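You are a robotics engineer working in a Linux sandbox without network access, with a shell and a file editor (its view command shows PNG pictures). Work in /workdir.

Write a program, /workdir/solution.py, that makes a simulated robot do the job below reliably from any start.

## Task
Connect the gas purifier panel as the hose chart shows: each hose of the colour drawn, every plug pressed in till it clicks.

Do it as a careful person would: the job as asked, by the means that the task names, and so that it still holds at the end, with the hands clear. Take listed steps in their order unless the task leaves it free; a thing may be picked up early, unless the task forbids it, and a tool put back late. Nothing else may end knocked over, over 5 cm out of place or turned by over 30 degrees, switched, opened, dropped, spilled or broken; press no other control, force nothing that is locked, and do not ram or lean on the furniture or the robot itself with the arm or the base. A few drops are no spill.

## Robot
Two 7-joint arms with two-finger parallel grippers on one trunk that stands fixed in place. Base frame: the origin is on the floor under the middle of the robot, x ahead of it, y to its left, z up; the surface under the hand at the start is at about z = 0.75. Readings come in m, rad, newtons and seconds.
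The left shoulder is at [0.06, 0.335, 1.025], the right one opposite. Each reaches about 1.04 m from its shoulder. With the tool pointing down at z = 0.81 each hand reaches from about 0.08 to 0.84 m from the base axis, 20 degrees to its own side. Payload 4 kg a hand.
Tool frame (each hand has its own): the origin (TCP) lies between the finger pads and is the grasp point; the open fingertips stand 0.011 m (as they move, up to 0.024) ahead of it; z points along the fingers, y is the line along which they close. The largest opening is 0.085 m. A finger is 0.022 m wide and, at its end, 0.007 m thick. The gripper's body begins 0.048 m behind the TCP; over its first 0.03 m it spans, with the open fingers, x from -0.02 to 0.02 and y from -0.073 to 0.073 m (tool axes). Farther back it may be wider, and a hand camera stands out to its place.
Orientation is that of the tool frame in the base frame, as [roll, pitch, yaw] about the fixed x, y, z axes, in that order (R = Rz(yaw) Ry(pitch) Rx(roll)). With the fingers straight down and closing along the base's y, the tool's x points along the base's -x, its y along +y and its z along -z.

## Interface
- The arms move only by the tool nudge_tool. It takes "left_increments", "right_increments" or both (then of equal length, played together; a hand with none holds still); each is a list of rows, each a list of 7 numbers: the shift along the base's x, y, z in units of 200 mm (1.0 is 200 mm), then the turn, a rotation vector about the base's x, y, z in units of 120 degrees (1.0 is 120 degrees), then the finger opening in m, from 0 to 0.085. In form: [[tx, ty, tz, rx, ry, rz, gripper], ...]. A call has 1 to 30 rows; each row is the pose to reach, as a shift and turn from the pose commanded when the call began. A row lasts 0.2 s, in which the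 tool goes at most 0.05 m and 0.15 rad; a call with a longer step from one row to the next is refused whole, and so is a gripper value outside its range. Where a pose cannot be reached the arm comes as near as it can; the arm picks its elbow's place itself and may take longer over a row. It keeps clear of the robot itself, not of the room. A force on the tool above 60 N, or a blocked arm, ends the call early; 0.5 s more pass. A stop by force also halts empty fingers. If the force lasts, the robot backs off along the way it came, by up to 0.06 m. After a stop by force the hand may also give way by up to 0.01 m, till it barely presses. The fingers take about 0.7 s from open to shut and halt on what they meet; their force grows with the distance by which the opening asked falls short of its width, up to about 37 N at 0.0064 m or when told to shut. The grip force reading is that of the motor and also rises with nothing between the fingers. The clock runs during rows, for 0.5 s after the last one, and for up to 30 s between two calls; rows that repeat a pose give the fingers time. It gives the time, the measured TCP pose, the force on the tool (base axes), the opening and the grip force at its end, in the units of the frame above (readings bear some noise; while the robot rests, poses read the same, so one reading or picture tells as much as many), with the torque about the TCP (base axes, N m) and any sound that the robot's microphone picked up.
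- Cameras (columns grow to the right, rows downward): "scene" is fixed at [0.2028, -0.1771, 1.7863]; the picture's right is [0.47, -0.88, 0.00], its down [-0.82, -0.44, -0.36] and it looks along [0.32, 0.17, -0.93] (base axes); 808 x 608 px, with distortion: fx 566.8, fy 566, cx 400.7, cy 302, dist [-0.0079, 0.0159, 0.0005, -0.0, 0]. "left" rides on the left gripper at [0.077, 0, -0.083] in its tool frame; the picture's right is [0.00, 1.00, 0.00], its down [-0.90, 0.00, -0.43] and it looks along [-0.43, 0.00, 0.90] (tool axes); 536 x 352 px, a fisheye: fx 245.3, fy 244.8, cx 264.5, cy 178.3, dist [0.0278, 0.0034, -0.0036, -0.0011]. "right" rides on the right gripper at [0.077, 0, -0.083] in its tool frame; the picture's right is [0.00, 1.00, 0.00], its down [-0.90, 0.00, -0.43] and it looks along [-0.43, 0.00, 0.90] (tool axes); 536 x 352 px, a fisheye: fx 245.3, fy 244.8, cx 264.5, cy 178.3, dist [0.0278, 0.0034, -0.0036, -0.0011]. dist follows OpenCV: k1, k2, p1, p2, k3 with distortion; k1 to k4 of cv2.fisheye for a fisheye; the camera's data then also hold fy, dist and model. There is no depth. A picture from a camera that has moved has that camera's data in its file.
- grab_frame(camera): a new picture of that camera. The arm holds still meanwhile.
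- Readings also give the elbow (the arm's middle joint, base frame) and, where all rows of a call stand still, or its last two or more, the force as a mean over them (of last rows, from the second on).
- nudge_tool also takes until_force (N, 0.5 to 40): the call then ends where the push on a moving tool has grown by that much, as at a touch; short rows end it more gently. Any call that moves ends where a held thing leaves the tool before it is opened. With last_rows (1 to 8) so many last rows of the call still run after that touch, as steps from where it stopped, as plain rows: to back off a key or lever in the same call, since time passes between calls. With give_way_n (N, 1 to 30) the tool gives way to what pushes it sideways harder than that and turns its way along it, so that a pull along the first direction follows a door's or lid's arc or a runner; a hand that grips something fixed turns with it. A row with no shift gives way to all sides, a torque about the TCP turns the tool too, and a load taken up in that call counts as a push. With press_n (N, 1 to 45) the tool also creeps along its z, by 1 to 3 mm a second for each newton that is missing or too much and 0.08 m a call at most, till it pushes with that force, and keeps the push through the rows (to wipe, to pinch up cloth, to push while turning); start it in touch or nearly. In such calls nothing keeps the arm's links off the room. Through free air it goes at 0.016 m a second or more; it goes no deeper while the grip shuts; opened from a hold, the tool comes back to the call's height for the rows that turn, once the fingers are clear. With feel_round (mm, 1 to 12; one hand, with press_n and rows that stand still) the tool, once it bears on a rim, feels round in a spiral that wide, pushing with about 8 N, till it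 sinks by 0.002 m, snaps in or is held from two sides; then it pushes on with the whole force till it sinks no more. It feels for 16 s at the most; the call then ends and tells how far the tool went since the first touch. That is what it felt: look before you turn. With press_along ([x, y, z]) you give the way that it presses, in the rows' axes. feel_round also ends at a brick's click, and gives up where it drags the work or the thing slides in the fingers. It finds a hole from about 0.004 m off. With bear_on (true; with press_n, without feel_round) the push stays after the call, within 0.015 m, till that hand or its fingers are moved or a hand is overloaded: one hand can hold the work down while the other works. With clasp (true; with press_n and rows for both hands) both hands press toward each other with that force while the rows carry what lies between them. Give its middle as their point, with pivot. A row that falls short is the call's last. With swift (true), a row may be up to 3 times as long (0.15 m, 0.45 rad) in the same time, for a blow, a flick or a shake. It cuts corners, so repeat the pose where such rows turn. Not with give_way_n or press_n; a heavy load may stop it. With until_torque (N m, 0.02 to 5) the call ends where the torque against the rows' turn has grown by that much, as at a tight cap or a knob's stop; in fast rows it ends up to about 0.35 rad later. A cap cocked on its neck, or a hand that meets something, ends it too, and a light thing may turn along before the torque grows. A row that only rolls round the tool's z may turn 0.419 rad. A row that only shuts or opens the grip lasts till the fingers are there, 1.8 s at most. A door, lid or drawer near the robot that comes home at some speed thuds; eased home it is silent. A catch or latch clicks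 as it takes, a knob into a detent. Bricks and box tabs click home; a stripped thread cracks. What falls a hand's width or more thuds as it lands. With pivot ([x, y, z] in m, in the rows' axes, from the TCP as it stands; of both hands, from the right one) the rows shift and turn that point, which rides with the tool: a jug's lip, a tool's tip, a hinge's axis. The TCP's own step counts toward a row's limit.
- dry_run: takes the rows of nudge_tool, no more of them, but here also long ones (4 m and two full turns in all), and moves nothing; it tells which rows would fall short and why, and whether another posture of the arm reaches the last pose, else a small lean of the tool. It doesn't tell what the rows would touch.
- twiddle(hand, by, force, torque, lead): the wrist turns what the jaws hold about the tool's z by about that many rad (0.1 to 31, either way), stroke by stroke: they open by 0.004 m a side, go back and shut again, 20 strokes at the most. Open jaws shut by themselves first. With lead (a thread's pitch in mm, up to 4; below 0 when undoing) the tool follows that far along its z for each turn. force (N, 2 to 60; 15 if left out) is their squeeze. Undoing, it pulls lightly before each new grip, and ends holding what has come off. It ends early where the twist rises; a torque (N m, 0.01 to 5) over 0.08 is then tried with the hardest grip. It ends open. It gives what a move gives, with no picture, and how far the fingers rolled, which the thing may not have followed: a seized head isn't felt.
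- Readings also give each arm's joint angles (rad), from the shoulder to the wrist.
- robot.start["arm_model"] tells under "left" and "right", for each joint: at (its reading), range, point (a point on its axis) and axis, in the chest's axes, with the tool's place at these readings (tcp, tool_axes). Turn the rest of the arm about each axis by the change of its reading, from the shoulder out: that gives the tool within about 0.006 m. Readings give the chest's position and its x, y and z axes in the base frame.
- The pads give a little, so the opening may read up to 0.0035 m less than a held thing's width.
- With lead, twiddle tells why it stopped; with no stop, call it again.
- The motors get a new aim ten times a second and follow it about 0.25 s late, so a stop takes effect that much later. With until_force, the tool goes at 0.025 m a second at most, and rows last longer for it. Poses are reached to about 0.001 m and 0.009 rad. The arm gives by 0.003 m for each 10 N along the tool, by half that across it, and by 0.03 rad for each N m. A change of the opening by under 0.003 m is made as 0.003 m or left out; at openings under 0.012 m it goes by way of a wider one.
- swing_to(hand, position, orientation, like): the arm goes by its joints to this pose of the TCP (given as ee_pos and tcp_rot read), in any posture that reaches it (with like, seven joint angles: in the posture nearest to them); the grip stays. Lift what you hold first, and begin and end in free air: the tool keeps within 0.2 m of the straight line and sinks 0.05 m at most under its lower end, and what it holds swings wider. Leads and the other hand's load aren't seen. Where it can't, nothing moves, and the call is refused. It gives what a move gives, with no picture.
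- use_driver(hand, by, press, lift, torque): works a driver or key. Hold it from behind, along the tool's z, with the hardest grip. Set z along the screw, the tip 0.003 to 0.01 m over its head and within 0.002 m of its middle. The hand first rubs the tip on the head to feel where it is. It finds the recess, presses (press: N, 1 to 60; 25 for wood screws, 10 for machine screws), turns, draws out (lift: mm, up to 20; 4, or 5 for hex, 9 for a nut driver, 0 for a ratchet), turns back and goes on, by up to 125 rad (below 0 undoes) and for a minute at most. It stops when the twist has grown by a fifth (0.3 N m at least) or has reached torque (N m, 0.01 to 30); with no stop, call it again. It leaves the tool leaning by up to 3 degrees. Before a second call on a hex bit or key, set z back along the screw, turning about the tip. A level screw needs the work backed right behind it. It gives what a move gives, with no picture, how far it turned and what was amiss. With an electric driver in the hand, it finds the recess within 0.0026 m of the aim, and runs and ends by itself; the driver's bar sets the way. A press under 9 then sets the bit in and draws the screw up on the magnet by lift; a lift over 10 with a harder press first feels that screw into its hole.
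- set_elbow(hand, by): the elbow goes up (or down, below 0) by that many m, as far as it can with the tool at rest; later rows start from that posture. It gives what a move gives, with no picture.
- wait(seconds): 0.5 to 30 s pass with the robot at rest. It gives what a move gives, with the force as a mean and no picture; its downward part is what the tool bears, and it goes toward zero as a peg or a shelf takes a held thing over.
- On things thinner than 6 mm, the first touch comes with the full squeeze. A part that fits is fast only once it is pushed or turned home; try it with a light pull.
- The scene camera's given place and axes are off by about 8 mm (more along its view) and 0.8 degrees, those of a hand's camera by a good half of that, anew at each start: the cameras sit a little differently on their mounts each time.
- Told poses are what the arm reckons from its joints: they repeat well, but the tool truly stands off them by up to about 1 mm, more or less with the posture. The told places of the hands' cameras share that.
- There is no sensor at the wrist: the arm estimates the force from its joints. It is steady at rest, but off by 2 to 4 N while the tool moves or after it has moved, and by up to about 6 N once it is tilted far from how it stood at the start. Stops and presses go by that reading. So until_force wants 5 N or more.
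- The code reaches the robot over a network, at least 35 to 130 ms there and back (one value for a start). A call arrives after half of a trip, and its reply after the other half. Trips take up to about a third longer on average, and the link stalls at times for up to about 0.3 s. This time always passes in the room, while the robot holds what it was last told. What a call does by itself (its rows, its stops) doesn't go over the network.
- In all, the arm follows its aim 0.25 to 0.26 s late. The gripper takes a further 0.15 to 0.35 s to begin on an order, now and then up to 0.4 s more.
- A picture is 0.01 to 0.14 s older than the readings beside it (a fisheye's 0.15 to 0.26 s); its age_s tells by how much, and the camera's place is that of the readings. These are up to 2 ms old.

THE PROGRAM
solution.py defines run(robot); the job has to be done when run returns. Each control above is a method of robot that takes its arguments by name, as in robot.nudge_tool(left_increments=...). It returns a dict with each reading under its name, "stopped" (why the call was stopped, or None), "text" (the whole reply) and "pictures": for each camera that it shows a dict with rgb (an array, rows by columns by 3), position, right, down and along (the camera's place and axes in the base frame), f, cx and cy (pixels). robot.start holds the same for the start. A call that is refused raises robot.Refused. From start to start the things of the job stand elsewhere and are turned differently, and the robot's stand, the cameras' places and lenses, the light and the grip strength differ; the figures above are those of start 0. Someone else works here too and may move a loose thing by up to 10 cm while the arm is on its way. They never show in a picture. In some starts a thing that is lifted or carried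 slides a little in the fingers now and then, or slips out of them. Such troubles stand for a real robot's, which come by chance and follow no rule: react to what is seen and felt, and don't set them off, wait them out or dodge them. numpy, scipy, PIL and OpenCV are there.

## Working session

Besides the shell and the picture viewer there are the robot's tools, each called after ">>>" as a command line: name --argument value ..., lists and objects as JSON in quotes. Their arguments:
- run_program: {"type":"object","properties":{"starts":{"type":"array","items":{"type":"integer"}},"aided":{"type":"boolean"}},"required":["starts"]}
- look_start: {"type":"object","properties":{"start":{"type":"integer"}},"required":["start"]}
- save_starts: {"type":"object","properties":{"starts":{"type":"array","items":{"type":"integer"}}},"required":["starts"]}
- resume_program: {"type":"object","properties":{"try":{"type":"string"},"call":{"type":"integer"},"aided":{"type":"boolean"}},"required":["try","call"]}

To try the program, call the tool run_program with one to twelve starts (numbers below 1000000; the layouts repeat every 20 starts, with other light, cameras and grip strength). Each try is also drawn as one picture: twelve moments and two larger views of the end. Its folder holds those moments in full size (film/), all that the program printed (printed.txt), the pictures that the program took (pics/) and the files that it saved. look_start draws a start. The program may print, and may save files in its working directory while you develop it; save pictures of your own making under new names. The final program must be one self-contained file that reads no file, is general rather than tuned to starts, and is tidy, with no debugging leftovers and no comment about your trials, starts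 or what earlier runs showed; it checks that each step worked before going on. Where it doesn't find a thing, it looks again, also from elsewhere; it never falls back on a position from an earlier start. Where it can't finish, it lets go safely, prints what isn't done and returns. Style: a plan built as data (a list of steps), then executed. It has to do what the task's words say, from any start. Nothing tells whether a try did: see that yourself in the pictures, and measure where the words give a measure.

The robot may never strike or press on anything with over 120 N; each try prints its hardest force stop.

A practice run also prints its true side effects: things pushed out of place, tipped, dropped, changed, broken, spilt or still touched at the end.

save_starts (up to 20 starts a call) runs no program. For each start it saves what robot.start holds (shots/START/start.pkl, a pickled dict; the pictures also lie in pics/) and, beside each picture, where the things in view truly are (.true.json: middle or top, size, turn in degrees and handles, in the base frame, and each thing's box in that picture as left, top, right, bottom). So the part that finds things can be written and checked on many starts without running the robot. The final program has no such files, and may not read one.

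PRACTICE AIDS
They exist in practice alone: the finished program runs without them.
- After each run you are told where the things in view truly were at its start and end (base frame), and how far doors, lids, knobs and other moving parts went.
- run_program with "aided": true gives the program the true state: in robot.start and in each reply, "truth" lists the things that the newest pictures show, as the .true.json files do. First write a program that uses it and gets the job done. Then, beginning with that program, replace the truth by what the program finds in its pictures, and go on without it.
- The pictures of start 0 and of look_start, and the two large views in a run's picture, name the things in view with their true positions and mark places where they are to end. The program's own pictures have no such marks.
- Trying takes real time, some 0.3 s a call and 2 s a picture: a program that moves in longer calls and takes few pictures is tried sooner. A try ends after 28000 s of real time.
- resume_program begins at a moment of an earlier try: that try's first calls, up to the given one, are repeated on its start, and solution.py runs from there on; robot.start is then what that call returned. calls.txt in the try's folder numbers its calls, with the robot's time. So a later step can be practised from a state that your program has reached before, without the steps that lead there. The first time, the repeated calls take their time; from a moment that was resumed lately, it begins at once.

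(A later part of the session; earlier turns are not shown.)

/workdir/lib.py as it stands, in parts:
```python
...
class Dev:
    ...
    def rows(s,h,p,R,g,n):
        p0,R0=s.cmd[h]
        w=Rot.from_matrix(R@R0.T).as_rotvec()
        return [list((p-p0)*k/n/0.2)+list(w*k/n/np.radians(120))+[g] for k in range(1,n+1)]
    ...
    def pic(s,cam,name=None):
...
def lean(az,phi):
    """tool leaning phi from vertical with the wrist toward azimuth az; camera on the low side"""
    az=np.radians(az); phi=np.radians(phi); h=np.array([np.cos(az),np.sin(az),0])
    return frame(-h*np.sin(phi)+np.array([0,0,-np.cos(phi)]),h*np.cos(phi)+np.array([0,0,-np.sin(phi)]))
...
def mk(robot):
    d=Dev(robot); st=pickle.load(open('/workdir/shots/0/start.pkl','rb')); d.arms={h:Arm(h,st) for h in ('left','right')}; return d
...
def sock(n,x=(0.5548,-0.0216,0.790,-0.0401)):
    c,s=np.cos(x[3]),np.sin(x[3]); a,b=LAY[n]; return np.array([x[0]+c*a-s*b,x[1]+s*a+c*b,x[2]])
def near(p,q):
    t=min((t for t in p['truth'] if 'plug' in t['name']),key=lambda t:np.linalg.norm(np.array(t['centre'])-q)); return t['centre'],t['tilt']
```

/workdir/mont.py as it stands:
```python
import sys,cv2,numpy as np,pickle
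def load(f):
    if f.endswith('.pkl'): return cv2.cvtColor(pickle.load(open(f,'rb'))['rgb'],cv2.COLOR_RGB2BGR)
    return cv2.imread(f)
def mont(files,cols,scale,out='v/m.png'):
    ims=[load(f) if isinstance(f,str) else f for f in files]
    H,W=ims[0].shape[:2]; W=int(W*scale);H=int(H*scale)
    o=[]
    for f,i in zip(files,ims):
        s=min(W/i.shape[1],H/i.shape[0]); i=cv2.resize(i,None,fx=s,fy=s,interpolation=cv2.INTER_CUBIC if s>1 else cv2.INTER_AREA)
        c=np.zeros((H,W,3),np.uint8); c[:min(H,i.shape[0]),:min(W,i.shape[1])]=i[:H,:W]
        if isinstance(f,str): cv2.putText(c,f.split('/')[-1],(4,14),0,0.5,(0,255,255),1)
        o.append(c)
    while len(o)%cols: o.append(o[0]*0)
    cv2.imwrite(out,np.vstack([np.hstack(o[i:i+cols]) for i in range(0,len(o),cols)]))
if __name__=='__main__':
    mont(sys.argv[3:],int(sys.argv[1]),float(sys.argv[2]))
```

>>> resume_program --try "008_start6" --call 50 --aided true

```text
start 6: the program ran to its end; ended at 85 s after 20 calls; force stops 0; side effects: hose brown1 a is still touched; hose brown1 b is still touched; picture: runs/009_start6/film.png
truly, at the start (base frame, m): brown gas hose middle [0.471, 0.266, 0.753]; brown hose plug middle [0.39, 0.238, 0.757], turned -59.0 degrees; brown hose plug middle [0.412, 0.204, 0.757], turned -58.0 degrees; brown gas hose middle [0.487, -0.267, 0.753]; brown hose plug middle [0.402, -0.263, 0.757], turned -79.0 degrees; brown hose plug middle [0.409, -0.303, 0.757], turned -79.0 degrees; brown gas hose middle [0.769, -0.331, 0.753]; brown hose plug middle [0.684, -0.322, 0.757], turned -82.0 degrees; brown hose plug middle [0.689, -0.362, 0.757], turned -83.0 degrees; red gas hose middle [0.477, 0.311, 0.755]; red hose plug middle [0.39, 0.323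, 0.757], turned -85.0 degrees; red hose plug middle [0.4, 0.278, 0.758], turned -81.0 degrees; red gas hose middle [0.772, -0.254, 0.753]; red hose plug middle [0.688, -0.237, 0.757], turned -88.0 degrees; red hose plug middle [0.69, -0.277, 0.757], turned -88.0 degrees; blue gas hose middle [0.733, 0.247, 0.753]
truly, at the end (base frame, m): brown gas hose middle [0.66, -0.178, 0.859]; brown hose plug middle [0.63, -0.103, 0.805], turned -135.0 degrees; brown hose plug middle [0.633, -0.248, 0.839], turned 22.0 degrees; brown gas hose middle [0.769, -0.331, 0.753]; brown hose plug middle [0.684, -0.322, 0.757], turned -82.0 degrees; brown hose plug middle [0.689, -0.362, 0.757], turned -83.0 degrees; red gas hose middle [0.772, -0.254, 0.753]; red hose plug middle [0.688, -0.237, 0.757], turned -88.0 degrees; red hose plug middle [0.69, -0.277, 0.757], turned -88.0 degrees; blue gas hose middle [0.733, 0.247, 0.753]; blue gas hose middle [0.652, -0.247, 0.753]; blue hose plug middle [0.59, -0.244, 0.757], turned -61.0 degrees; blue hose plug middle [0.61, -0.278, 0.757], turned -61.0 degrees; gas purifier panel middle [0.555, -0.022, 0.782], turned -92.0 degrees; hose chart middle [0.86, 0.005, 0.883], turned -90.0 degrees; carton of gaskets middle [0.92, -0.31, 0.77], turned -90.0 degrees
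3 gf=43.0 stop=None pics=[]
left t=71.4 real=5.7 err=[-0.1 -0.7  0.2] rot=[-0.2  0.2  0.1] F=[0.0, -2.0, 0.0] w=0.015 gf=42.8 stop=None pics=[]
right t=71.4 real=5.7 err=[-0.1  0.1  0.1] rot=[ 0.1 -0.1  0.2] F=[2.6, -0.9, -1.4] w=0.0143 gf=42.9 stop=None pics=[]
pic 00_left 2.3 ['stopped', 'text', 'taken', 'truth', 'pictures']
([0.629, -0.104, 0.818], 0)
pic 01_right 1.4 
pic 02_scene 1.4 
left t=72.8 real=3.2 err=[ 0.2 -0.6  0. ] rot=[-0.2  0.2  0.1] F=[-1.1, -1.8, -0.2] w=0.015 gf=42.6 stop=None pics=[]
0.002 [0.16, -0.18, 0.1] ([0.629, -0.103, 0.815], 0)
left t=73.8 real=1.9 err=[ 0.  -0.5 -0.6] rot=[-0.2  0.2  0.1] F=[-0.3, -1.7, 0.2] w=0.015 gf=42.7 stop=None pics=[]
0.0 [0.03, -0.12, 0.08] ([0.629, -0.103, 0.813], 0)
left t=74.9 real=2.5 err=[ 0.6 -0.4  0.3] rot=[-0.2  0.2  0.1] F=[-1.6, -2.0, 1.0] w=0.015 gf=42.6 stop=None pics=[]
-0.002 [0.44, -0.27, 0.06] ([0.63, -0.103, 0.812], 0)
left t=75.9 real=2.2 err=[0.5 0.  1.4] rot=[-0.3  0.1  0.1] F=[-1.6, -2.2, 2.2] w=0.015 gf=42.2 stop=None pics=[]
-0.004 [0.44, -0.25, 0.07] ([0.63, -0.103, 0.811], 0)
left t=76.9 real=2.8 err=[ 0.5 -0.4  2.8] rot=[-0.3  0.1  0.1] F=[-2.4, -1.5, 4.1] w=0.015 gf=42.3 stop=None pics=[]
-0.006 [0.45, -0.24, 0.07] ([0.63, -0.103, 0.81], 0)
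left t=78.0 real=3.7 err=[ 0.4 -0.2  3.9] rot=[-0.3 -0.   0.1] F=[-3.3, -0.7, 5.9] w=0.015 gf=42.8 stop=None pics=[]
-0.008 [0.44, -0.26, 0.08] ([0.63, -0.103, 0.809], 0)
left t=79.0 real=3.4 err=[ 0.6 -0.1  3.8] rot=[-0.3  0.1  0.1] F=[-2.8, 0.0, 5.9] w=0.015 gf=42.9 stop=None pics=[]
-0.01 [0.32, -0.06, 0.0] ([0.63, -0.103, 0.807], 0)
left t=80.0 real=3.3 err=[ 0.6 -0.1  5.5] rot=[-0.3  0.   0.1] F=[-3.8, 0.7, 8.0] w=0.015 gf=43.2 stop=None pics=[]
-0.012 [0.36, -0.07, 0.01] ([0.63, -0.103, 0.807], 0)
left t=81.1 real=2.9 err=[ 0.4 -0.2  7.2] rot=[-0.3  0.   0.1] F=[-4.4, 1.3, 9.7] w=0.015 gf=43.0 stop=None pics=[]
-0.014000000000000002 [0.37, -0.05, 0.03] ([0.63, -0.103, 0.807], 0)
left t=82.1 real=2.9 err=[ 0.3 -0.3  8.7] rot=[-0.2 -0.1  0.1] F=[-5.4, 2.2, 11.8] w=0.015 gf=42.4 stop=None pics=[]
-0.016 [0.39, -0.06, 0.03] ([0.63, -0.103, 0.806], 0)
left t=83.1 real=3.7 err=[ 0.4 -0.1 10.1] rot=[-0.2 -0.1  0.1] F=[-5.9, 2.9, 13.6] w=0.015 gf=42.8 stop=None pics=[]
-0.018 [0.4, -0.03, 0.02] ([0.63, -0.103, 0.806], 0)
left t=84.1 real=3.2 err=[ 0.4 -0.1 11.7] rot=[-0.3 -0.2  0.1] F=[-6.7, 3.7, 15.8] w=0.015 gf=42.6 stop=None pics=[]
-0.02 [0.42, -0.02, 0.02] ([0.63, -0.103, 0.805], 0)
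pic 03_left 1.3 
pic 04_right 1.4 
pic 05_scene 1.6
```

```bash
cd /workdir; R=$(ls -d runs/* | tail -1); cat $R/printed.txt | cut -c1-200; python3 mont.py 3 1.1 $R/0*.pkl
```

```text
left [ 9.78394814e-03 -2.28906362e-05  4.30302973e-02]
right [ 0.00614246 -0.00019111  0.04771731]
[ 0.62961033 -0.10266426  0.79      ]
left t=69.2 real=7.7 err=[0.9 0.2 0.1] rot=[-0.2  0.2  0.1] F=[-1.8, -1.8, -1.3] w=0.015 gf=42.7 stop=None pics=[]
right t=69.2 real=7.7 err=[-0.3 -0.2 -0.5] rot=[ 0.1 -0.1  0.2] F=[2.3, -0.2, -1.4] w=0.0143 gf=43.0 stop=None pics=[]
left t=71.4 real=5.7 err=[-0.1 -0.7  0.2] rot=[-0.2  0.2  0.1] F=[0.0, -2.0, 0.0] w=0.015 gf=42.8 stop=None pics=[]
right t=71.4 real=5.7 err=[-0.1  0.1  0.1] rot=[ 0.1 -0.1  0.2] F=[2.6, -0.9, -1.4] w=0.0143 gf=42.9 stop=None pics=[]
pic 00_left 2.3 ['stopped', 'text', 'taken', 'truth', 'pictures']
([0.629, -0.104, 0.818], 0)
pic 01_right 1.4 
pic 02_scene 1.4 
left t=72.8 real=3.2 err=[ 0.2 -0.6  0. ] rot=[-0.2  0.2  0.1] F=[-1.1, -1.8, -0.2] w=0.015 gf=42.6 stop=None pics=[]
0.002 [0.16, -0.18, 0.1] ([0.629, -0.103, 0.815], 0)
left t=73.8 real=1.9 err=[ 0.  -0.5 -0.6] rot=[-0.2  0.2  0.1] F=[-0.3, -1.7, 0.2] w=0.015 gf=42.7 stop=None pics=[]
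0.0 [0.03, -0.12, 0.08] ([0.629, -0.103, 0.813], 0)
left t=74.9 real=2.5 err=[ 0.6 -0.4  0.3] rot=[-0.2  0.2  0.1] F=[-1.6, -2.0, 1.0] w=0.015 gf=42.6 stop=None pics=[]
-0.002 [0.44, -0.27, 0.06] ([0.63, -0.103, 0.812], 0)
left t=75.9 real=2.2 err=[0.5 0.  1.4] rot=[-0.3  0.1  0.1] F=[-1.6, -2.2, 2.2] w=0.015 gf=42.2 stop=None pics=[]
-0.004 [0.44, -0.25, 0.07] ([0.63, -0.103, 0.811], 0)
left t=76.9 real=2.8 err=[ 0.5 -0.4  2.8] rot=[-0.3  0.1  0.1] F=[-2.4, -1.5, 4.1] w=0.015 gf=42.3 stop=None pics=[]
-0.006 [0.45, -0.24, 0.07] ([0.63, -0.103, 0.81], 0)
left t=78.0 real=3.7 err=[ 0.4 -0.2  3.9] rot=[-0.3 -0.   0.1] F=[-3.3, -0.7, 5.9] w=0.015 gf=42.8 stop=None pics=[]
-0.008 [0.44, -0.26, 0.08] ([0.63, -0.103, 0.809], 0)
left t=79.0 real=3.4 err=[ 0.6 -0.1  3.8] rot=[-0.3  0.1  0.1] F=[-2.8, 0.0, 5.9] w=0.015 gf=42.9 stop=None pics=[]
-0.01 [0.32, -0.06, 0.0] ([0.63, -0.103, 0.807], 0)
left t=80.0 real=3.3 err=[ 0.6 -0.1  5.5] rot=[-0.3  0.   0.1] F=[-3.8, 0.7, 8.0] w=0.015 gf=43.2 stop=None pics=[]
-0.012 [0.36, -0.07, 0.01] ([0.63, -0.103, 0.807], 0)
left t=81.1 real=2.9 err=[ 0.4 -0.2  7.2] rot=[-0.3  0.   0.1] F=[-4.4, 1.3, 9.7] w=0.015 gf=43.0 stop=None pics=[]
-0.014000000000000002 [0.37, -0.05, 0.03] ([0.63, -0.103, 0.807], 0)
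left t=82.1 real=2.9 err=[ 0.3 -0.3  8.7] rot=[-0.2 -0.1  0.1] F=[-5.4, 2.2, 11.8] w=0.015 gf=42.4 stop=None pics=[]
-0.016 [0.39, -0.06, 0.03] ([0.63, -0.103, 0.806], 0)
left t=83.1 real=3.7 err=[ 0.4 -0.1 10.1] rot=[-0.2 -0.1  0.1] F=[-5.9, 2.9, 13.6] w=0.015 gf=42.8 stop=None pics=[]
-0.018 [0.4, -0.03, 0.02] ([0.63, -0.103, 0.806], 0)
left t=84.1 real=3.2 err=[ 0.4 -0.1 11.7] rot=[-0.3 -0.2  0.1] F=[-6.7, 3.7, 15.8] w=0.015 gf=42.6 stop=None pics=[]
-0.02 [0.42, -0.02, 0.02] ([0.63, -0.103, 0.805], 0)
pic 03_left 1.3 
pic 04_right 1.4 
pic 05_scene 1.6 
```

View /workdir/v/m.png

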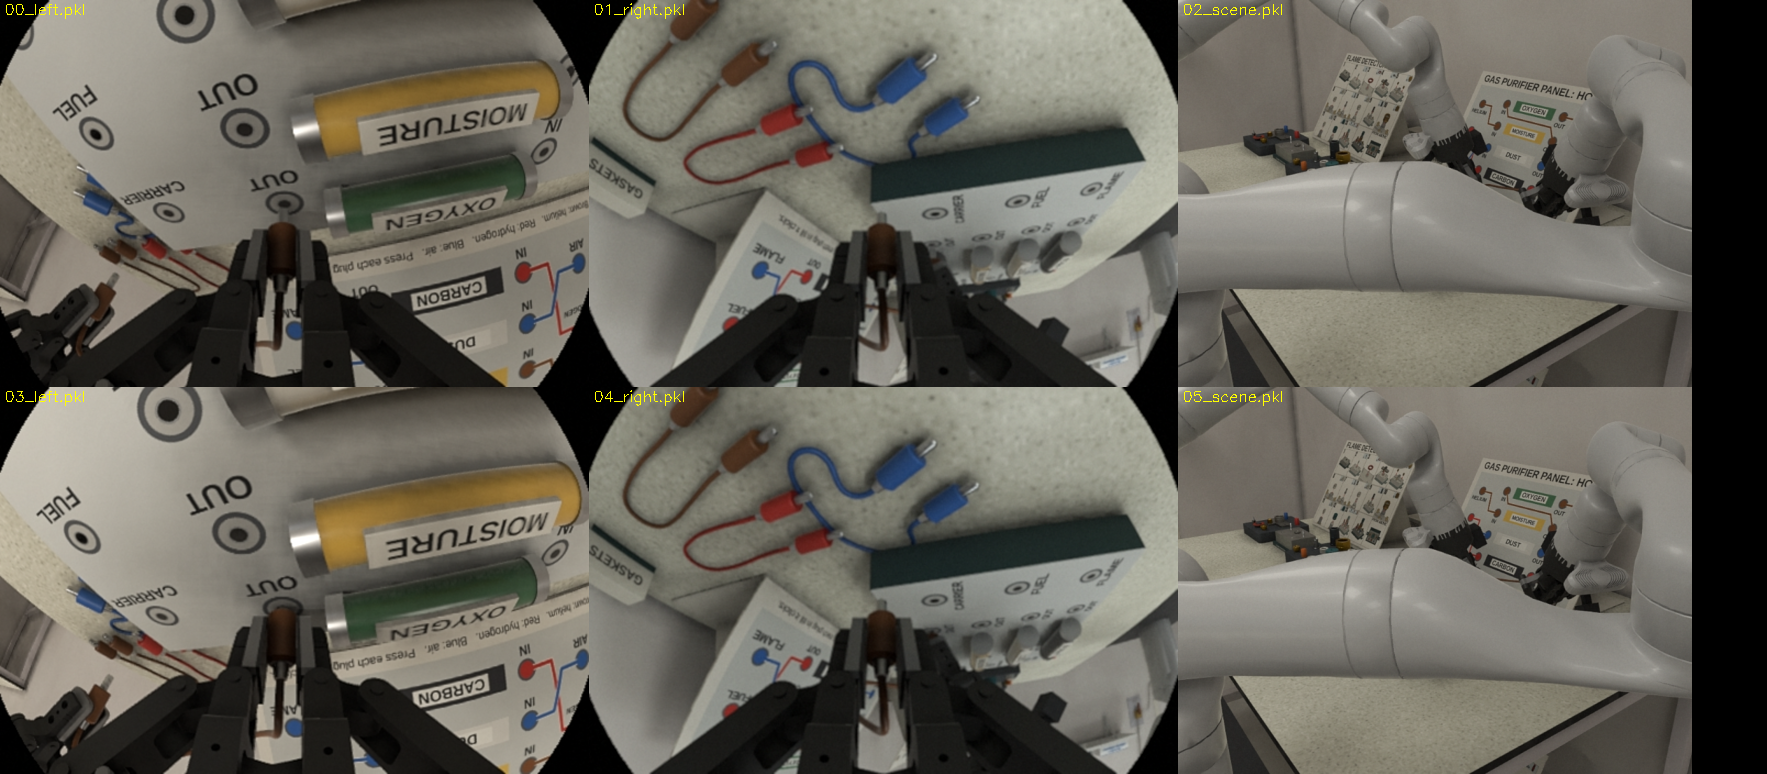

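```bash
cd /workdir; tail -1 runs/009_start6/calls.txt; cat > exp.py <<'E'
def run(robot):
    d=mk(robot); d.grip['right']=0; d.grip['left']=0; S=sock('O1')
    def st(h,v,g=0,**kw):
        r=d.last=robot.nudge_tool(**{h+'_increments':[list(np.array(v)/0.2)+[0,0,0,g]]*2},**kw)
        print(r['t'],r[h+'_ee_pos'],r[h+'_contact_force'],near(r,S),r['stopped'],[l for l in r['text'].split('\n') if not l.startswith(('t:','left_','right_','chest','left joints','right joints'))],[k for k in r if not k.startswith(('t','left','right','chest','pict','stop'))])
        return r
    for k in range(12):
        r=st('left',[0,0,-0.002])
        if 'click' in r['text'] or r['left_contact_force'][2]>38: break
    st('left',[0,0,-0.003]); d.pic('left')
    for k in range(16):
        r=st('left',[0,0,0.004])
        if r['left_contact_force'][2]<-25 or near(r,S)[0][2]>0.815: break
    d.pic('left')
E
cat lib.py exp.py > solution.py
```

```text
70 84.5 s grab_frame
```

>>> resume_program --try "009_start6" --call 70 --aided true

```text
start 6: the program ran to its end; ended at 111 s after 27 calls; force stops 0; side effects: hose brown1 a is still touched; hose brown1 b is still touched; picture: runs/010_start6/film.png
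truly, at the start (base frame, m): brown gas hose middle [0.471, 0.266, 0.753]; brown hose plug middle [0.39, 0.238, 0.757], turned -59.0 degrees; brown hose plug middle [0.412, 0.204, 0.757], turned -58.0 degrees; brown gas hose middle [0.487, -0.267, 0.753]; brown hose plug middle [0.402, -0.263, 0.757], turned -79.0 degrees; brown hose plug middle [0.409, -0.303, 0.757], turned -79.0 degrees; brown gas hose middle [0.769, -0.331, 0.753]; brown hose plug middle [0.684, -0.322, 0.757], turned -82.0 degrees; brown hose plug middle [0.689, -0.362, 0.757], turned -83.0 degrees; red gas hose middle [0.477, 0.311, 0.755]; red hose plug middle [0.39, 0.323, 0.757], turned -85.0 degrees; red hose plug middle [0.4, 0.278, 0.758], turned -81.0 degrees; red gas hose middle [0.772, -0.254, 0.753]; red hose plug middle [0.688, -0.237, 0.757], turned -88.0 degrees; red hose plug middle [0.69, -0.277, 0.757], turned -88.0 degrees; blue gas hose middle [0.733, 0.247, 0.753]
truly, at the end (base frame, m): brown gas hose middle [0.661, -0.178, 0.863]; brown hose plug middle [0.628, -0.103, 0.818], turned -133.0 degrees; brown hose plug middle [0.634, -0.248, 0.839], turned 22.0 degrees; brown gas hose middle [0.769, -0.331, 0.753]; brown hose plug middle [0.684, -0.322, 0.757], turned -82.0 degrees; brown hose plug middle [0.689, -0.362, 0.757], turned -83.0 degrees; red gas hose middle [0.772, -0.254, 0.753]; red hose plug middle [0.688, -0.237, 0.757], turned -88.0 degrees; red hose plug middle [0.69, -0.277, 0.757], turned -88.0 degrees; blue gas hose middle [0.733, 0.247, 0.753]; blue gas hose middle [0.652, -0.247, 0.753]; blue hose plug middle [0.59, -0.244, 0.757], turned -61.0 degrees; blue hose plug middle [0.61, -0.278, 0.757], turned -61.0 degrees; gas purifier panel middle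 [0.555, -0.022, 0.782], turned -92.0 degrees; hose chart middle [0.86, 0.005, 0.883], turned -90.0 degrees; carton of gaskets middle [0.92, -0.31, 0.77], turned -90.0 degrees
85.6 [0.6221, -0.0997, 0.8248] [-7.5, 4.4, 18.2] ([0.63, -0.103, 0.805], 0) None [] []
86.6 [0.6221, -0.0999, 0.8204] [-5.4, 2.8, 14.6] ([0.63, -0.103, 0.801], 0) None ['heard: snap'] ['heard']
87.6 [0.6221, -0.0999, 0.8204] [-6.8, 3.8, 17.5] ([0.63, -0.103, 0.801], 0) None [] []
88.7 [0.6221, -0.0999, 0.8204] [-7.5, 4.7, 20.2] ([0.63, -0.103, 0.801], 0) None [] []
89.7 [0.6221, -0.1, 0.8204] [-8.3, 5.5, 22.7] ([0.63, -0.103, 0.801], 0) None [] []
90.8 [0.622, -0.1, 0.8204] [-9.5, 6.2, 25.1] ([0.63, -0.103, 0.801], 0) None [] []
91.8 [0.6221, -0.1, 0.8203] [-10.4, 6.9, 27.6] ([0.63, -0.103, 0.801], 0) None [] []
92.8 [0.6223, -0.1001, 0.8201] [-11.5, 7.7, 30.0] ([0.63, -0.103, 0.801], 1) None [] []
93.8 [0.6227, -0.1001, 0.8197] [-12.4, 8.3, 32.4] ([0.63, -0.103, 0.801], 1) None [] []
94.8 [0.6228, -0.1002, 0.8196] [-11.9, 7.8, 33.6] ([0.63, -0.103, 0.801], 2) None [] []
95.9 [0.623, -0.1002, 0.8193] [-12.7, 8.6, 35.8] ([0.63, -0.103, 0.801], 2) None [] []
96.9 [0.6233, -0.1005, 0.8189] [-13.6, 8.8, 37.9] ([0.631, -0.103, 0.801], 2) None [] []
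97.9 [0.6241, -0.1007, 0.817] [-12.8, 9.7, 39.5] ([0.631, -0.104, 0.801], 3) None [] []
pic 00_left 1.5 ['stopped', 'text', 'taken', 'truth', 'pictures']
99.1 [0.6241, -0.1007, 0.817] [-10.9, 7.9, 34.5] ([0.631, -0.104, 0.801], 3) None [] []
100.2 [0.6242, -0.1007, 0.8171] [-9.0, 6.4, 29.3] ([0.631, -0.104, 0.801], 3) None [] []
101.2 [0.6243, -0.1007, 0.8171] [-7.1, 4.6, 24.1] ([0.631, -0.104, 0.801], 3) None [] []
102.2 [0.6243, -0.1007, 0.8171] [-5.0, 3.0, 19.1] ([0.631, -0.104, 0.801], 3) None [] []
103.2 [0.6244, -0.1007, 0.8172] [-2.9, 1.1, 14.0] ([0.631, -0.103, 0.801], 3) None [] []
104.2 [0.6245, -0.1007, 0.8172] [-0.8, -0.7, 8.8] ([0.631, -0.103, 0.801], 3) None [] []
105.3 [0.6245, -0.1007, 0.8173] [1.3, -2.6, 3.8] ([0.631, -0.103, 0.801], 4) None [] []
106.3 [0.6246, -0.1007, 0.8173] [3.3, -4.4, -1.2] ([0.631, -0.103, 0.801], 4) None [] []
107.3 [0.6246, -0.1007, 0.8174] [5.3, -5.9, -6.2] ([0.631, -0.103, 0.801], 4) None [] []
108.3 [0.6246, -0.1006, 0.8188] [7.3, -7.1, -9.6] ([0.631, -0.103, 0.803], 3) None [] []
109.5 [0.6216, -0.1002, 0.83] [0.5, -1.9, -1.1] ([0.628, -0.103, 0.814], 3) None ['heard: pop'] ['heard']
110.5 [0.6218, -0.1003, 0.8349] [-0.9, -2.2, -2.5] ([0.628, -0.103, 0.819], 3) None [] []
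pic 01_left 1.3
```

```bash
cd /workdir; R=$(ls -d runs/* | tail -1); cat $R/printed.txt | cut -c1-200
```

```text
85.6 [0.6221, -0.0997, 0.8248] [-7.5, 4.4, 18.2] ([0.63, -0.103, 0.805], 0) None [] []
86.6 [0.6221, -0.0999, 0.8204] [-5.4, 2.8, 14.6] ([0.63, -0.103, 0.801], 0) None ['heard: snap'] ['heard']
87.6 [0.6221, -0.0999, 0.8204] [-6.8, 3.8, 17.5] ([0.63, -0.103, 0.801], 0) None [] []
88.7 [0.6221, -0.0999, 0.8204] [-7.5, 4.7, 20.2] ([0.63, -0.103, 0.801], 0) None [] []
89.7 [0.6221, -0.1, 0.8204] [-8.3, 5.5, 22.7] ([0.63, -0.103, 0.801], 0) None [] []
90.8 [0.622, -0.1, 0.8204] [-9.5, 6.2, 25.1] ([0.63, -0.103, 0.801], 0) None [] []
91.8 [0.6221, -0.1, 0.8203] [-10.4, 6.9, 27.6] ([0.63, -0.103, 0.801], 0) None [] []
92.8 [0.6223, -0.1001, 0.8201] [-11.5, 7.7, 30.0] ([0.63, -0.103, 0.801], 1) None [] []
93.8 [0.6227, -0.1001, 0.8197] [-12.4, 8.3, 32.4] ([0.63, -0.103, 0.801], 1) None [] []
94.8 [0.6228, -0.1002, 0.8196] [-11.9, 7.8, 33.6] ([0.63, -0.103, 0.801], 2) None [] []
95.9 [0.623, -0.1002, 0.8193] [-12.7, 8.6, 35.8] ([0.63, -0.103, 0.801], 2) None [] []
96.9 [0.6233, -0.1005, 0.8189] [-13.6, 8.8, 37.9] ([0.631, -0.103, 0.801], 2) None [] []
97.9 [0.6241, -0.1007, 0.817] [-12.8, 9.7, 39.5] ([0.631, -0.104, 0.801], 3) None [] []
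pic 00_left 1.5 ['stopped', 'text', 'taken', 'truth', 'pictures']
99.1 [0.6241, -0.1007, 0.817] [-10.9, 7.9, 34.5] ([0.631, -0.104, 0.801], 3) None [] []
100.2 [0.6242, -0.1007, 0.8171] [-9.0, 6.4, 29.3] ([0.631, -0.104, 0.801], 3) None [] []
101.2 [0.6243, -0.1007, 0.8171] [-7.1, 4.6, 24.1] ([0.631, -0.104, 0.801], 3) None [] []
102.2 [0.6243, -0.1007, 0.8171] [-5.0, 3.0, 19.1] ([0.631, -0.104, 0.801], 3) None [] []
103.2 [0.6244, -0.1007, 0.8172] [-2.9, 1.1, 14.0] ([0.631, -0.103, 0.801], 3) None [] []
104.2 [0.6245, -0.1007, 0.8172] [-0.8, -0.7, 8.8] ([0.631, -0.103, 0.801], 3) None [] []
105.3 [0.6245, -0.1007, 0.8173] [1.3, -2.6, 3.8] ([0.631, -0.103, 0.801], 4) None [] []
106.3 [0.6246, -0.1007, 0.8173] [3.3, -4.4, -1.2] ([0.631, -0.103, 0.801], 4) None [] []
107.3 [0.6246, -0.1007, 0.8174] [5.3, -5.9, -6.2] ([0.631, -0.103, 0.801], 4) None [] []
108.3 [0.6246, -0.1006, 0.8188] [7.3, -7.1, -9.6] ([0.631, -0.103, 0.803], 3) None [] []
109.5 [0.6216, -0.1002, 0.83] [0.5, -1.9, -1.1] ([0.628, -0.103, 0.814], 3) None ['heard: pop'] ['heard']
110.5 [0.6218, -0.1003, 0.8349] [-0.9, -2.2, -2.5] ([0.628, -0.103, 0.819], 3) None [] []
pic 01_left 1.3 
```

```bash
cd /workdir; sed -n 50,56p runs/009_start6/calls.txt; cat > exp.py <<'E'
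def run(robot):
    d=mk(robot); d.grip['right']=0; d.grip['left']=0; S=sock('O1')
    tip=np.array([9.78e-03,0,4.303e-02]); R0=lean(160,24)
    def mv(p,R,n=None,**kw):
        r=d.last=robot.nudge_tool(left_increments=d.rows('left',p,R,0,n or 2),**kw)
        d.cmd['left']=(p,R); return r
    for off,tilt in ((0,0),(0.002,0),(0.003,0),(0.004,0),(0.006,0),(0,8),(0,15)):
        R=lean(160,24+tilt); p=S+[off,0,0]-R@tip
        mv(p+[0,0,0.004],R,3)
        for dep in (0.012,0.030):
            r=mv(p-[0,0,dep],R,4)
            print(off,tilt,dep,r['t'],'depth',round((p[2]-r['left_ee_pos'][2])*1000,1),r['left_contact_force'],near(r,S),r['stopped'],r.get('heard'))
            if off>0.001 and near(r,S)[0][2]>0.8115: break
        r=mv(p+[0,0,0.012],R,4); print('   out',near(r,S),r.get('heard'),(R.T@(np.array(near(r,S)[0])-r['left_ee_pos'])).round(4))
E
cat lib.py exp.py > solution.py
```

```text
50 66.2 s grab_frame
51 69.2 s nudge_tool
52 71.4 s nudge_tool
53 71.5 s grab_frame
54 71.6 s grab_frame
55 71.8 s grab_frame
56 72.8 s nudge_tool
```

>>> resume_program --try "009_start6" --call 55 --aided true

```text
start 6: the program ran to its end; ended at 108 s after 26 calls; force stops 0; side effects: hose brown1 a is still touched; hose brown1 b is still touched; picture: runs/011_start6/film.png
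truly, at the start (base frame, m): brown gas hose middle [0.471, 0.266, 0.753]; brown hose plug middle [0.39, 0.238, 0.757], turned -59.0 degrees; brown hose plug middle [0.412, 0.204, 0.757], turned -58.0 degrees; brown gas hose middle [0.487, -0.267, 0.753]; brown hose plug middle [0.402, -0.263, 0.757], turned -79.0 degrees; brown hose plug middle [0.409, -0.303, 0.757], turned -79.0 degrees; brown gas hose middle [0.769, -0.331, 0.753]; brown hose plug middle [0.684, -0.322, 0.757], turned -82.0 degrees; brown hose plug middle [0.689, -0.362, 0.757], turned -83.0 degrees; red gas hose middle [0.477, 0.311, 0.755]; red hose plug middle [0.39, 0.323, 0.757], turned -85.0 degrees; red hose plug middle [0.4, 0.278, 0.758], turned -81.0 degrees; red gas hose middle [0.772, -0.254, 0.753]; red hose plug middle [0.688, -0.237, 0.757], turned -88.0 degrees; red hose plug middle [0.69, -0.277, 0.757], turned -88.0 degrees; blue gas hose middle [0.733, 0.247, 0.753]
truly, at the end (base frame, m): brown gas hose middle [0.471, 0.266, 0.753]; brown hose plug middle [0.412, 0.204, 0.757], turned -58.0 degrees; brown gas hose middle [0.66, -0.177, 0.864]; brown hose plug middle [0.623, -0.1, 0.827], turned -128.0 degrees; brown hose plug middle [0.634, -0.248, 0.839], turned 22.0 degrees; brown gas hose middle [0.769, -0.331, 0.753]; brown hose plug middle [0.684, -0.322, 0.757], turned -82.0 degrees; brown hose plug middle [0.689, -0.362, 0.757], turned -83.0 degrees; red gas hose middle [0.772, -0.254, 0.753]; red hose plug middle [0.688, -0.237, 0.757], turned -88.0 degrees; red hose plug middle [0.69, -0.277, 0.757], turned -88.0 degrees; blue gas hose middle [0.733, 0.247, 0.753]; blue hose plug middle [0.661, 0.289, 0.757], turned -110.0 degrees; blue hose plug middle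 [0.647, 0.252, 0.757], turned -110.0 degrees; blue gas hose middle [0.652, -0.247, 0.753]; blue hose plug middle [0.59, -0.244, 0.757], turned -61.0 degrees
0 0 0.012 74.4 depth 6.6 [-2.4, 1.1, 7.6] ([0.63, -0.103, 0.807], 0) None None
0 0 0.03 75.8 depth 13.3 [-7.5, 4.2, 21.6] ([0.63, -0.103, 0.801], 1) None snap
   out ([0.629, -0.102, 0.824], 1) pop [ 0.0008 -0.0002  0.0209]
0.002 0 0.012 79.9 depth 7.1 [-3.1, -1.4, 6.3] ([0.63, -0.103, 0.807], 1) None None
0.002 0 0.03 81.3 depth 9.4 [-10.4, 6.1, 26.9] ([0.631, -0.104, 0.805], 4) None None
   out ([0.632, -0.103, 0.826], 4) None [-0.0002 -0.0003  0.0203]
0.003 0 0.012 85.6 depth 6.9 [-4.2, -0.9, 7.7] ([0.631, -0.104, 0.807], 4) None None
0.003 0 0.03 87.0 depth 8.6 [-11.7, 5.7, 28.0] ([0.632, -0.104, 0.806], 6) None None
   out ([0.632, -0.102, 0.826], 5) None [ 0.0008 -0.0002  0.0197]
0.004 0 0.012 91.2 depth 1.7 [-3.3, 1.3, 13.1] ([0.634, -0.103, 0.813], 5) None None
   out ([0.633, -0.103, 0.827], 5) None [0.0011 0.0001 0.0197]
0.006 0 0.012 95.3 depth 1.6 [-4.4, 0.1, 14.8] ([0.636, -0.103, 0.813], 5) None None
   out ([0.635, -0.103, 0.826], 6) None [ 0.0005 -0.0005  0.0204]
0 8 0.012 99.4 depth 1.4 [-6.1, 1.9, 14.2] ([0.626, -0.102, 0.813], 2) None None
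0 8 0.03 100.8 depth 2.7 [-7.7, 5.5, 32.4] ([0.63, -0.103, 0.813], 8) None None
   out ([0.626, -0.102, 0.827], 10) None [-0.0006 -0.0003  0.0196]
0 15 0.012 104.9 depth 1.4 [-7.2, 1.3, 13.8] ([0.623, -0.101, 0.813], 2) None None
0 15 0.03 106.3 depth 2.7 [-13.1, 6.3, 34.3] ([0.625, -0.103, 0.813], 8) None None
   out ([0.623, -0.1, 0.826], 10) None [ 0.0003 -0.0004  0.0192]
```

```bash
cd /workdir; R=$(ls -d runs/* | tail -1); cat $R/printed.txt | cut -c1-200
```

```text
0 0 0.012 74.4 depth 6.6 [-2.4, 1.1, 7.6] ([0.63, -0.103, 0.807], 0) None None
0 0 0.03 75.8 depth 13.3 [-7.5, 4.2, 21.6] ([0.63, -0.103, 0.801], 1) None snap
   out ([0.629, -0.102, 0.824], 1) pop [ 0.0008 -0.0002  0.0209]
0.002 0 0.012 79.9 depth 7.1 [-3.1, -1.4, 6.3] ([0.63, -0.103, 0.807], 1) None None
0.002 0 0.03 81.3 depth 9.4 [-10.4, 6.1, 26.9] ([0.631, -0.104, 0.805], 4) None None
   out ([0.632, -0.103, 0.826], 4) None [-0.0002 -0.0003  0.0203]
0.003 0 0.012 85.6 depth 6.9 [-4.2, -0.9, 7.7] ([0.631, -0.104, 0.807], 4) None None
0.003 0 0.03 87.0 depth 8.6 [-11.7, 5.7, 28.0] ([0.632, -0.104, 0.806], 6) None None
   out ([0.632, -0.102, 0.826], 5) None [ 0.0008 -0.0002  0.0197]
0.004 0 0.012 91.2 depth 1.7 [-3.3, 1.3, 13.1] ([0.634, -0.103, 0.813], 5) None None
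   out ([0.633, -0.103, 0.827], 5) None [0.0011 0.0001 0.0197]
0.006 0 0.012 95.3 depth 1.6 [-4.4, 0.1, 14.8] ([0.636, -0.103, 0.813], 5) None None
   out ([0.635, -0.103, 0.826], 6) None [ 0.0005 -0.0005  0.0204]
0 8 0.012 99.4 depth 1.4 [-6.1, 1.9, 14.2] ([0.626, -0.102, 0.813], 2) None None
0 8 0.03 100.8 depth 2.7 [-7.7, 5.5, 32.4] ([0.63, -0.103, 0.813], 8) None None
   out ([0.626, -0.102, 0.827], 10) None [-0.0006 -0.0003  0.0196]
0 15 0.012 104.9 depth 1.4 [-7.2, 1.3, 13.8] ([0.623, -0.101, 0.813], 2) None None
0 15 0.03 106.3 depth 2.7 [-13.1, 6.3, 34.3] ([0.625, -0.103, 0.813], 8) None None
   out ([0.623, -0.1, 0.826], 10) None [ 0.0003 -0.0004  0.0192]
```

```bash
cd /workdir; cat > exp.py <<'E'
def run(robot):
    out=[]
    def st(v):
        r=robot.nudge_tool(left_increments=[list(np.array(v[:3])/0.2)+list(np.array(v[3:])/np.radians(120))+[0]]*3)
        out.append((np.array(v),r['left_ee_pos'],r['left_tcp_rot'],r['left_contact_force'],r['left_moment'],r['left_joint angles'])); print(out[-1])
    st([0,0,0.004,0,0,0])
    for i in range(6):
        v=np.zeros(6); v[i]=0.003 if i<3 else 0.01
        st(v); st(-2*v); st(v)
    pickle.dump(out,open('stiff.pkl','wb'))
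E
cat lib.py exp.py > solution.py
```

```text
(no output)
```

>>> resume_program --try "010_start6" --call 72

```text
start 6: the program ran to its end; ended at 110 s after 19 calls; force stops 0; side effects: hose brown1 a is still touched; hose brown1 b is still touched; picture: runs/012_start6/film.png
truly, at the start (base frame, m): brown gas hose middle [0.471, 0.266, 0.753]; brown hose plug middle [0.39, 0.238, 0.757], turned -59.0 degrees; brown hose plug middle [0.412, 0.204, 0.757], turned -58.0 degrees; brown gas hose middle [0.487, -0.267, 0.753]; brown hose plug middle [0.402, -0.263, 0.757], turned -79.0 degrees; brown hose plug middle [0.409, -0.303, 0.757], turned -79.0 degrees; brown gas hose middle [0.769, -0.331, 0.753]; brown hose plug middle [0.684, -0.322, 0.757], turned -82.0 degrees; brown hose plug middle [0.689, -0.362, 0.757], turned -83.0 degrees; red gas hose middle [0.477, 0.311, 0.755]; red hose plug middle [0.39, 0.323, 0.757], turned -85.0 degrees; red hose plug middle [0.4, 0.278, 0.758], turned -81.0 degrees; red gas hose middle [0.772, -0.254, 0.753]; red hose plug middle [0.688, -0.237, 0.757], turned -88.0 degrees; red hose plug middle [0.69, -0.277, 0.757], turned -88.0 degrees; blue gas hose middle [0.733, 0.247, 0.753]
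truly, at the end (base frame, m): brown gas hose middle [0.66, -0.179, 0.856]; brown hose plug middle [0.63, -0.103, 0.801], turned -135.0 degrees; brown hose plug middle [0.633, -0.248, 0.839], turned 22.0 degrees; brown gas hose middle [0.769, -0.331, 0.753]; brown hose plug middle [0.684, -0.322, 0.757], turned -82.0 degrees; brown hose plug middle [0.689, -0.362, 0.757], turned -83.0 degrees; red gas hose middle [0.772, -0.254, 0.753]; red hose plug middle [0.688, -0.237, 0.757], turned -88.0 degrees; red hose plug middle [0.69, -0.277, 0.757], turned -88.0 degrees; blue gas hose middle [0.733, 0.247, 0.753]; blue gas hose middle [0.652, -0.247, 0.753]; blue hose plug middle [0.59, -0.244, 0.757], turned -61.0 degrees; blue hose plug middle [0.61, -0.278, 0.757], turned -61.0 degrees; gas purifier panel middle [0.555, -0.022, 0.782], turned -92.0 degrees; hose chart middle [0.86, 0.005, 0.883], turned -90.0 degrees; carton of gaskets middle [0.92, -0.31, 0.77], turned -90.0 degrees
.   , 0.   , 0.   , 0.   ]), [0.6223, -0.0998, 0.8206], [-3.138, 0.423, 2.796], [-3.5, 1.6, 9.2], [0.31, -0.08, 0.28], [0.407, 1.012, -0.649, 1.264, -2.107, -0.798, -1.026])
(array([0.   , 0.   , 0.003, 0.   , 0.   , 0.   ]), [0.6224, -0.0998, 0.8206], [-3.136, 0.421, 2.796], [-1.9, 0.2, 5.5], [0.25, -0.08, 0.26], [0.405, 1.012, -0.651, 1.262, -2.108, -0.798, -1.023])
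(array([-0.   , -0.   , -0.006, -0.   , -0.   , -0.   ]), [0.6223, -0.0998, 0.8206], [-3.138, 0.424, 2.796], [-4.8, 2.5, 13.3], [0.34, -0.04, 0.28], [0.407, 1.011, -0.648, 1.265, -2.105, -0.796, -1.028])
(array([0.   , 0.   , 0.003, 0.   , 0.   , 0.   ]), [0.6223, -0.0998, 0.8206], [-3.138, 0.422, 2.796], [-3.2, 1.3, 9.3], [0.3, -0.08, 0.25], [0.407, 1.011, -0.649, 1.265, -2.107, -0.796, -1.026])
(array([0.  , 0.  , 0.  , 0.01, 0.  , 0.  ]), [0.6222, -0.1001, 0.8206], [3.134, 0.422, 2.792], [-3.2, 2.1, 9.1], [0.18, -0.02, 0.09], [0.415, 1.012, -0.644, 1.258, -2.105, -0.806, -1.028])
(array([-0.  , -0.  , -0.  , -0.02, -0.  , -0.  ]), [0.6223, -0.0996, 0.8205], [-3.131, 0.426, 2.801], [-2.6, 1.8, 10.0], [0.4, 0.03, 0.12], [0.403, 1.009, -0.648, 1.272, -2.103, -0.785, -1.035])
(array([0.  , 0.  , 0.  , 0.01, 0.  , 0.  ]), [0.6223, -0.0997, 0.8206], [-3.136, 0.424, 2.793], [-2.7, 0.6, 9.7], [0.34, 0.04, 0.14], [0.403, 1.011, -0.651, 1.267, -2.105, -0.792, -1.023])
(array([0.  , 0.  , 0.  , 0.  , 0.01, 0.  ]), [0.6225, -0.0999, 0.8206], [-3.138, 0.417, 2.794], [-3.3, 1.9, 8.3], [0.29, -0.17, 0.18], [0.405, 1.016, -0.654, 1.257, -2.112, -0.805, -1.014])
(array([-0.  , -0.  , -0.  , -0.  , -0.02, -0.  ]), [0.6221, -0.0997, 0.8205], [-3.138, 0.429, 2.794], [-3.3, 1.1, 9.2], [0.47, -0.18, 0.13], [0.407, 1.007, -0.642, 1.274, -2.098, -0.785, -1.038])
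(array([0.  , 0.  , 0.  , 0.  , 0.01, 0.  ]), [0.6221, -0.0997, 0.8205], [-3.138, 0.429, 2.794], [-3.2, 1.0, 9.3], [0.46, -0.17, 0.15], [0.407, 1.007, -0.644, 1.274, -2.098, -0.785, -1.038])
(array([0.  , 0.  , 0.  , 0.  , 0.  , 0.01]), [0.6223, -0.0998, 0.8206], [-3.135, 0.423, 2.805], [-3.5, 1.7, 9.9], [0.4, -0.3, 0.12], [0.408, 1.011, -0.646, 1.264, -2.108, -0.798, -1.035])
(array([-0.  , -0.  , -0.  , -0.  , -0.  , -0.02]), [0.6223, -0.0997, 0.8205], [-3.14, 0.424, 2.784], [-2.9, 1.1, 9.8], [0.45, -0.15, 0.04], [0.403, 1.012, -0.651, 1.267, -2.105, -0.794, -1.016])
(array([0.  , 0.  , 0.  , 0.  , 0.  , 0.01]), [0.6221, -0.0998, 0.8205], [-3.139, 0.429, 2.792], [-2.9, 1.3, 9.8], [0.37, 0.01, -0.09], [0.408, 1.009, -0.644, 1.272, -2.1, -0.789, -1.035])
```

```bash
cd /workdir; R=$(ls -d runs/* | tail -1); cat $R/printed.txt | cut -c1-220
```

```text
(array([0.   , 0.   , 0.004, 0.   , 0.   , 0.   ]), [0.6223, -0.0997, 0.8206], [-3.138, 0.422, 2.796], [-4.0, 1.3, 9.9], [0.28, -0.24, 0.14], [0.407, 1.011, -0.648, 1.265, -2.107, -0.796, -1.028])
(array([0.003, 0.   , 0.   , 0.   , 0.   , 0.   ]), [0.6225, -0.0998, 0.8206], [-3.138, 0.417, 2.794], [-7.5, 3.1, 11.1], [0.32, -0.12, 0.14], [0.405, 1.014, -0.653, 1.257, -2.112, -0.805, -1.016])
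(array([-0.006, -0.   , -0.   , -0.   , -0.   , -0.   ]), [0.6221, -0.0997, 0.8205], [-3.138, 0.428, 2.798], [2.0, 0.5, 8.2], [0.13, -0.2, 0.06], [0.408, 1.007, -0.642, 1.272, -2.1, -0.789, -1.04])
(array([0.003, 0.   , 0.   , 0.   , 0.   , 0.   ]), [0.6223, -0.0997, 0.8206], [-3.138, 0.422, 2.796], [-2.6, 1.9, 8.9], [0.2, -0.08, 0.07], [0.407, 1.011, -0.648, 1.265, -2.107, -0.796, -1.028])
(array([0.   , 0.003, 0.   , 0.   , 0.   , 0.   ]), [0.6222, -0.0995, 0.8205], [-3.133, 0.428, 2.794], [0.2, -2.2, 8.1], [0.19, -0.03, -0.01], [0.403, 1.009, -0.648, 1.274, -2.101, -0.784, -1.031])
(array([-0.   , -0.006, -0.   , -0.   , -0.   , -0.   ]), [0.6223, -0.1, 0.8206], [3.14, 0.419, 2.796], [-4.2, 6.0, 10.4], [0.41, -0.03, 0.17], [0.412, 1.014, -0.648, 1.255, -2.11, -0.81, -1.023])
(array([0.   , 0.003, 0.   , 0.   , 0.   , 0.   ]), [0.6223, -0.0998, 0.8206], [-3.138, 0.423, 2.796], [-3.5, 1.6, 9.2], [0.31, -0.08, 0.28], [0.407, 1.012, -0.649, 1.264, -2.107, -0.798, -1.026])
(array([0.   , 0.   , 0.003, 0.   , 0.   , 0.   ]), [0.6224, -0.0998, 0.8206], [-3.136, 0.421, 2.796], [-1.9, 0.2, 5.5], [0.25, -0.08, 0.26], [0.405, 1.012, -0.651, 1.262, -2.108, -0.798, -1.023])
(array([-0.   , -0.   , -0.006, -0.   , -0.   , -0.   ]), [0.6223, -0.0998, 0.8206], [-3.138, 0.424, 2.796], [-4.8, 2.5, 13.3], [0.34, -0.04, 0.28], [0.407, 1.011, -0.648, 1.265, -2.105, -0.796, -1.028])
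(array([0.   , 0.   , 0.003, 0.   , 0.   , 0.   ]), [0.6223, -0.0998, 0.8206], [-3.138, 0.422, 2.796], [-3.2, 1.3, 9.3], [0.3, -0.08, 0.25], [0.407, 1.011, -0.649, 1.265, -2.107, -0.796, -1.026])
(array([0.  , 0.  , 0.  , 0.01, 0.  , 0.  ]), [0.6222, -0.1001, 0.8206], [3.134, 0.422, 2.792], [-3.2, 2.1, 9.1], [0.18, -0.02, 0.09], [0.415, 1.012, -0.644, 1.258, -2.105, -0.806, -1.028])
(array([-0.  , -0.  , -0.  , -0.02, -0.  , -0.  ]), [0.6223, -0.0996, 0.8205], [-3.131, 0.426, 2.801], [-2.6, 1.8, 10.0], [0.4, 0.03, 0.12], [0.403, 1.009, -0.648, 1.272, -2.103, -0.785, -1.035])
(array([0.  , 0.  , 0.  , 0.01, 0.  , 0.  ]), [0.6223, -0.0997, 0.8206], [-3.136, 0.424, 2.793], [-2.7, 0.6, 9.7], [0.34, 0.04, 0.14], [0.403, 1.011, -0.651, 1.267, -2.105, -0.792, -1.023])
(array([0.  , 0.  , 0.  , 0.  , 0.01, 0.  ]), [0.6225, -0.0999, 0.8206], [-3.138, 0.417, 2.794], [-3.3, 1.9, 8.3], [0.29, -0.17, 0.18], [0.405, 1.016, -0.654, 1.257, -2.112, -0.805, -1.014])
(array([-0.  , -0.  , -0.  , -0.  , -0.02, -0.  ]), [0.6221, -0.0997, 0.8205], [-3.138, 0.429, 2.794], [-3.3, 1.1, 9.2], [0.47, -0.18, 0.13], [0.407, 1.007, -0.642, 1.274, -2.098, -0.785, -1.038])
(array([0.  , 0.  , 0.  , 0.  , 0.01, 0.  ]), [0.6221, -0.0997, 0.8205], [-3.138, 0.429, 2.794], [-3.2, 1.0, 9.3], [0.46, -0.17, 0.15], [0.407, 1.007, -0.644, 1.274, -2.098, -0.785, -1.038])
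(array([0.  , 0.  , 0.  , 0.  , 0.  , 0.01]), [0.6223, -0.0998, 0.8206], [-3.135, 0.423, 2.805], [-3.5, 1.7, 9.9], [0.4, -0.3, 0.12], [0.408, 1.011, -0.646, 1.264, -2.108, -0.798, -1.035])
(array([-0.  , -0.  , -0.  , -0.  , -0.  , -0.02]), [0.6223, -0.0997, 0.8205], [-3.14, 0.424, 2.784], [-2.9, 1.1, 9.8], [0.45, -0.15, 0.04], [0.403, 1.012, -0.651, 1.267, -2.105, -0.794, -1.016])
(array([0.  , 0.  , 0.  , 0.  , 0.  , 0.01]), [0.6221, -0.0998, 0.8205], [-3.139, 0.429, 2.792], [-2.9, 1.3, 9.8], [0.37, 0.01, -0.09], [0.408, 1.009, -0.644, 1.272, -2.1, -0.789, -1.035])
```

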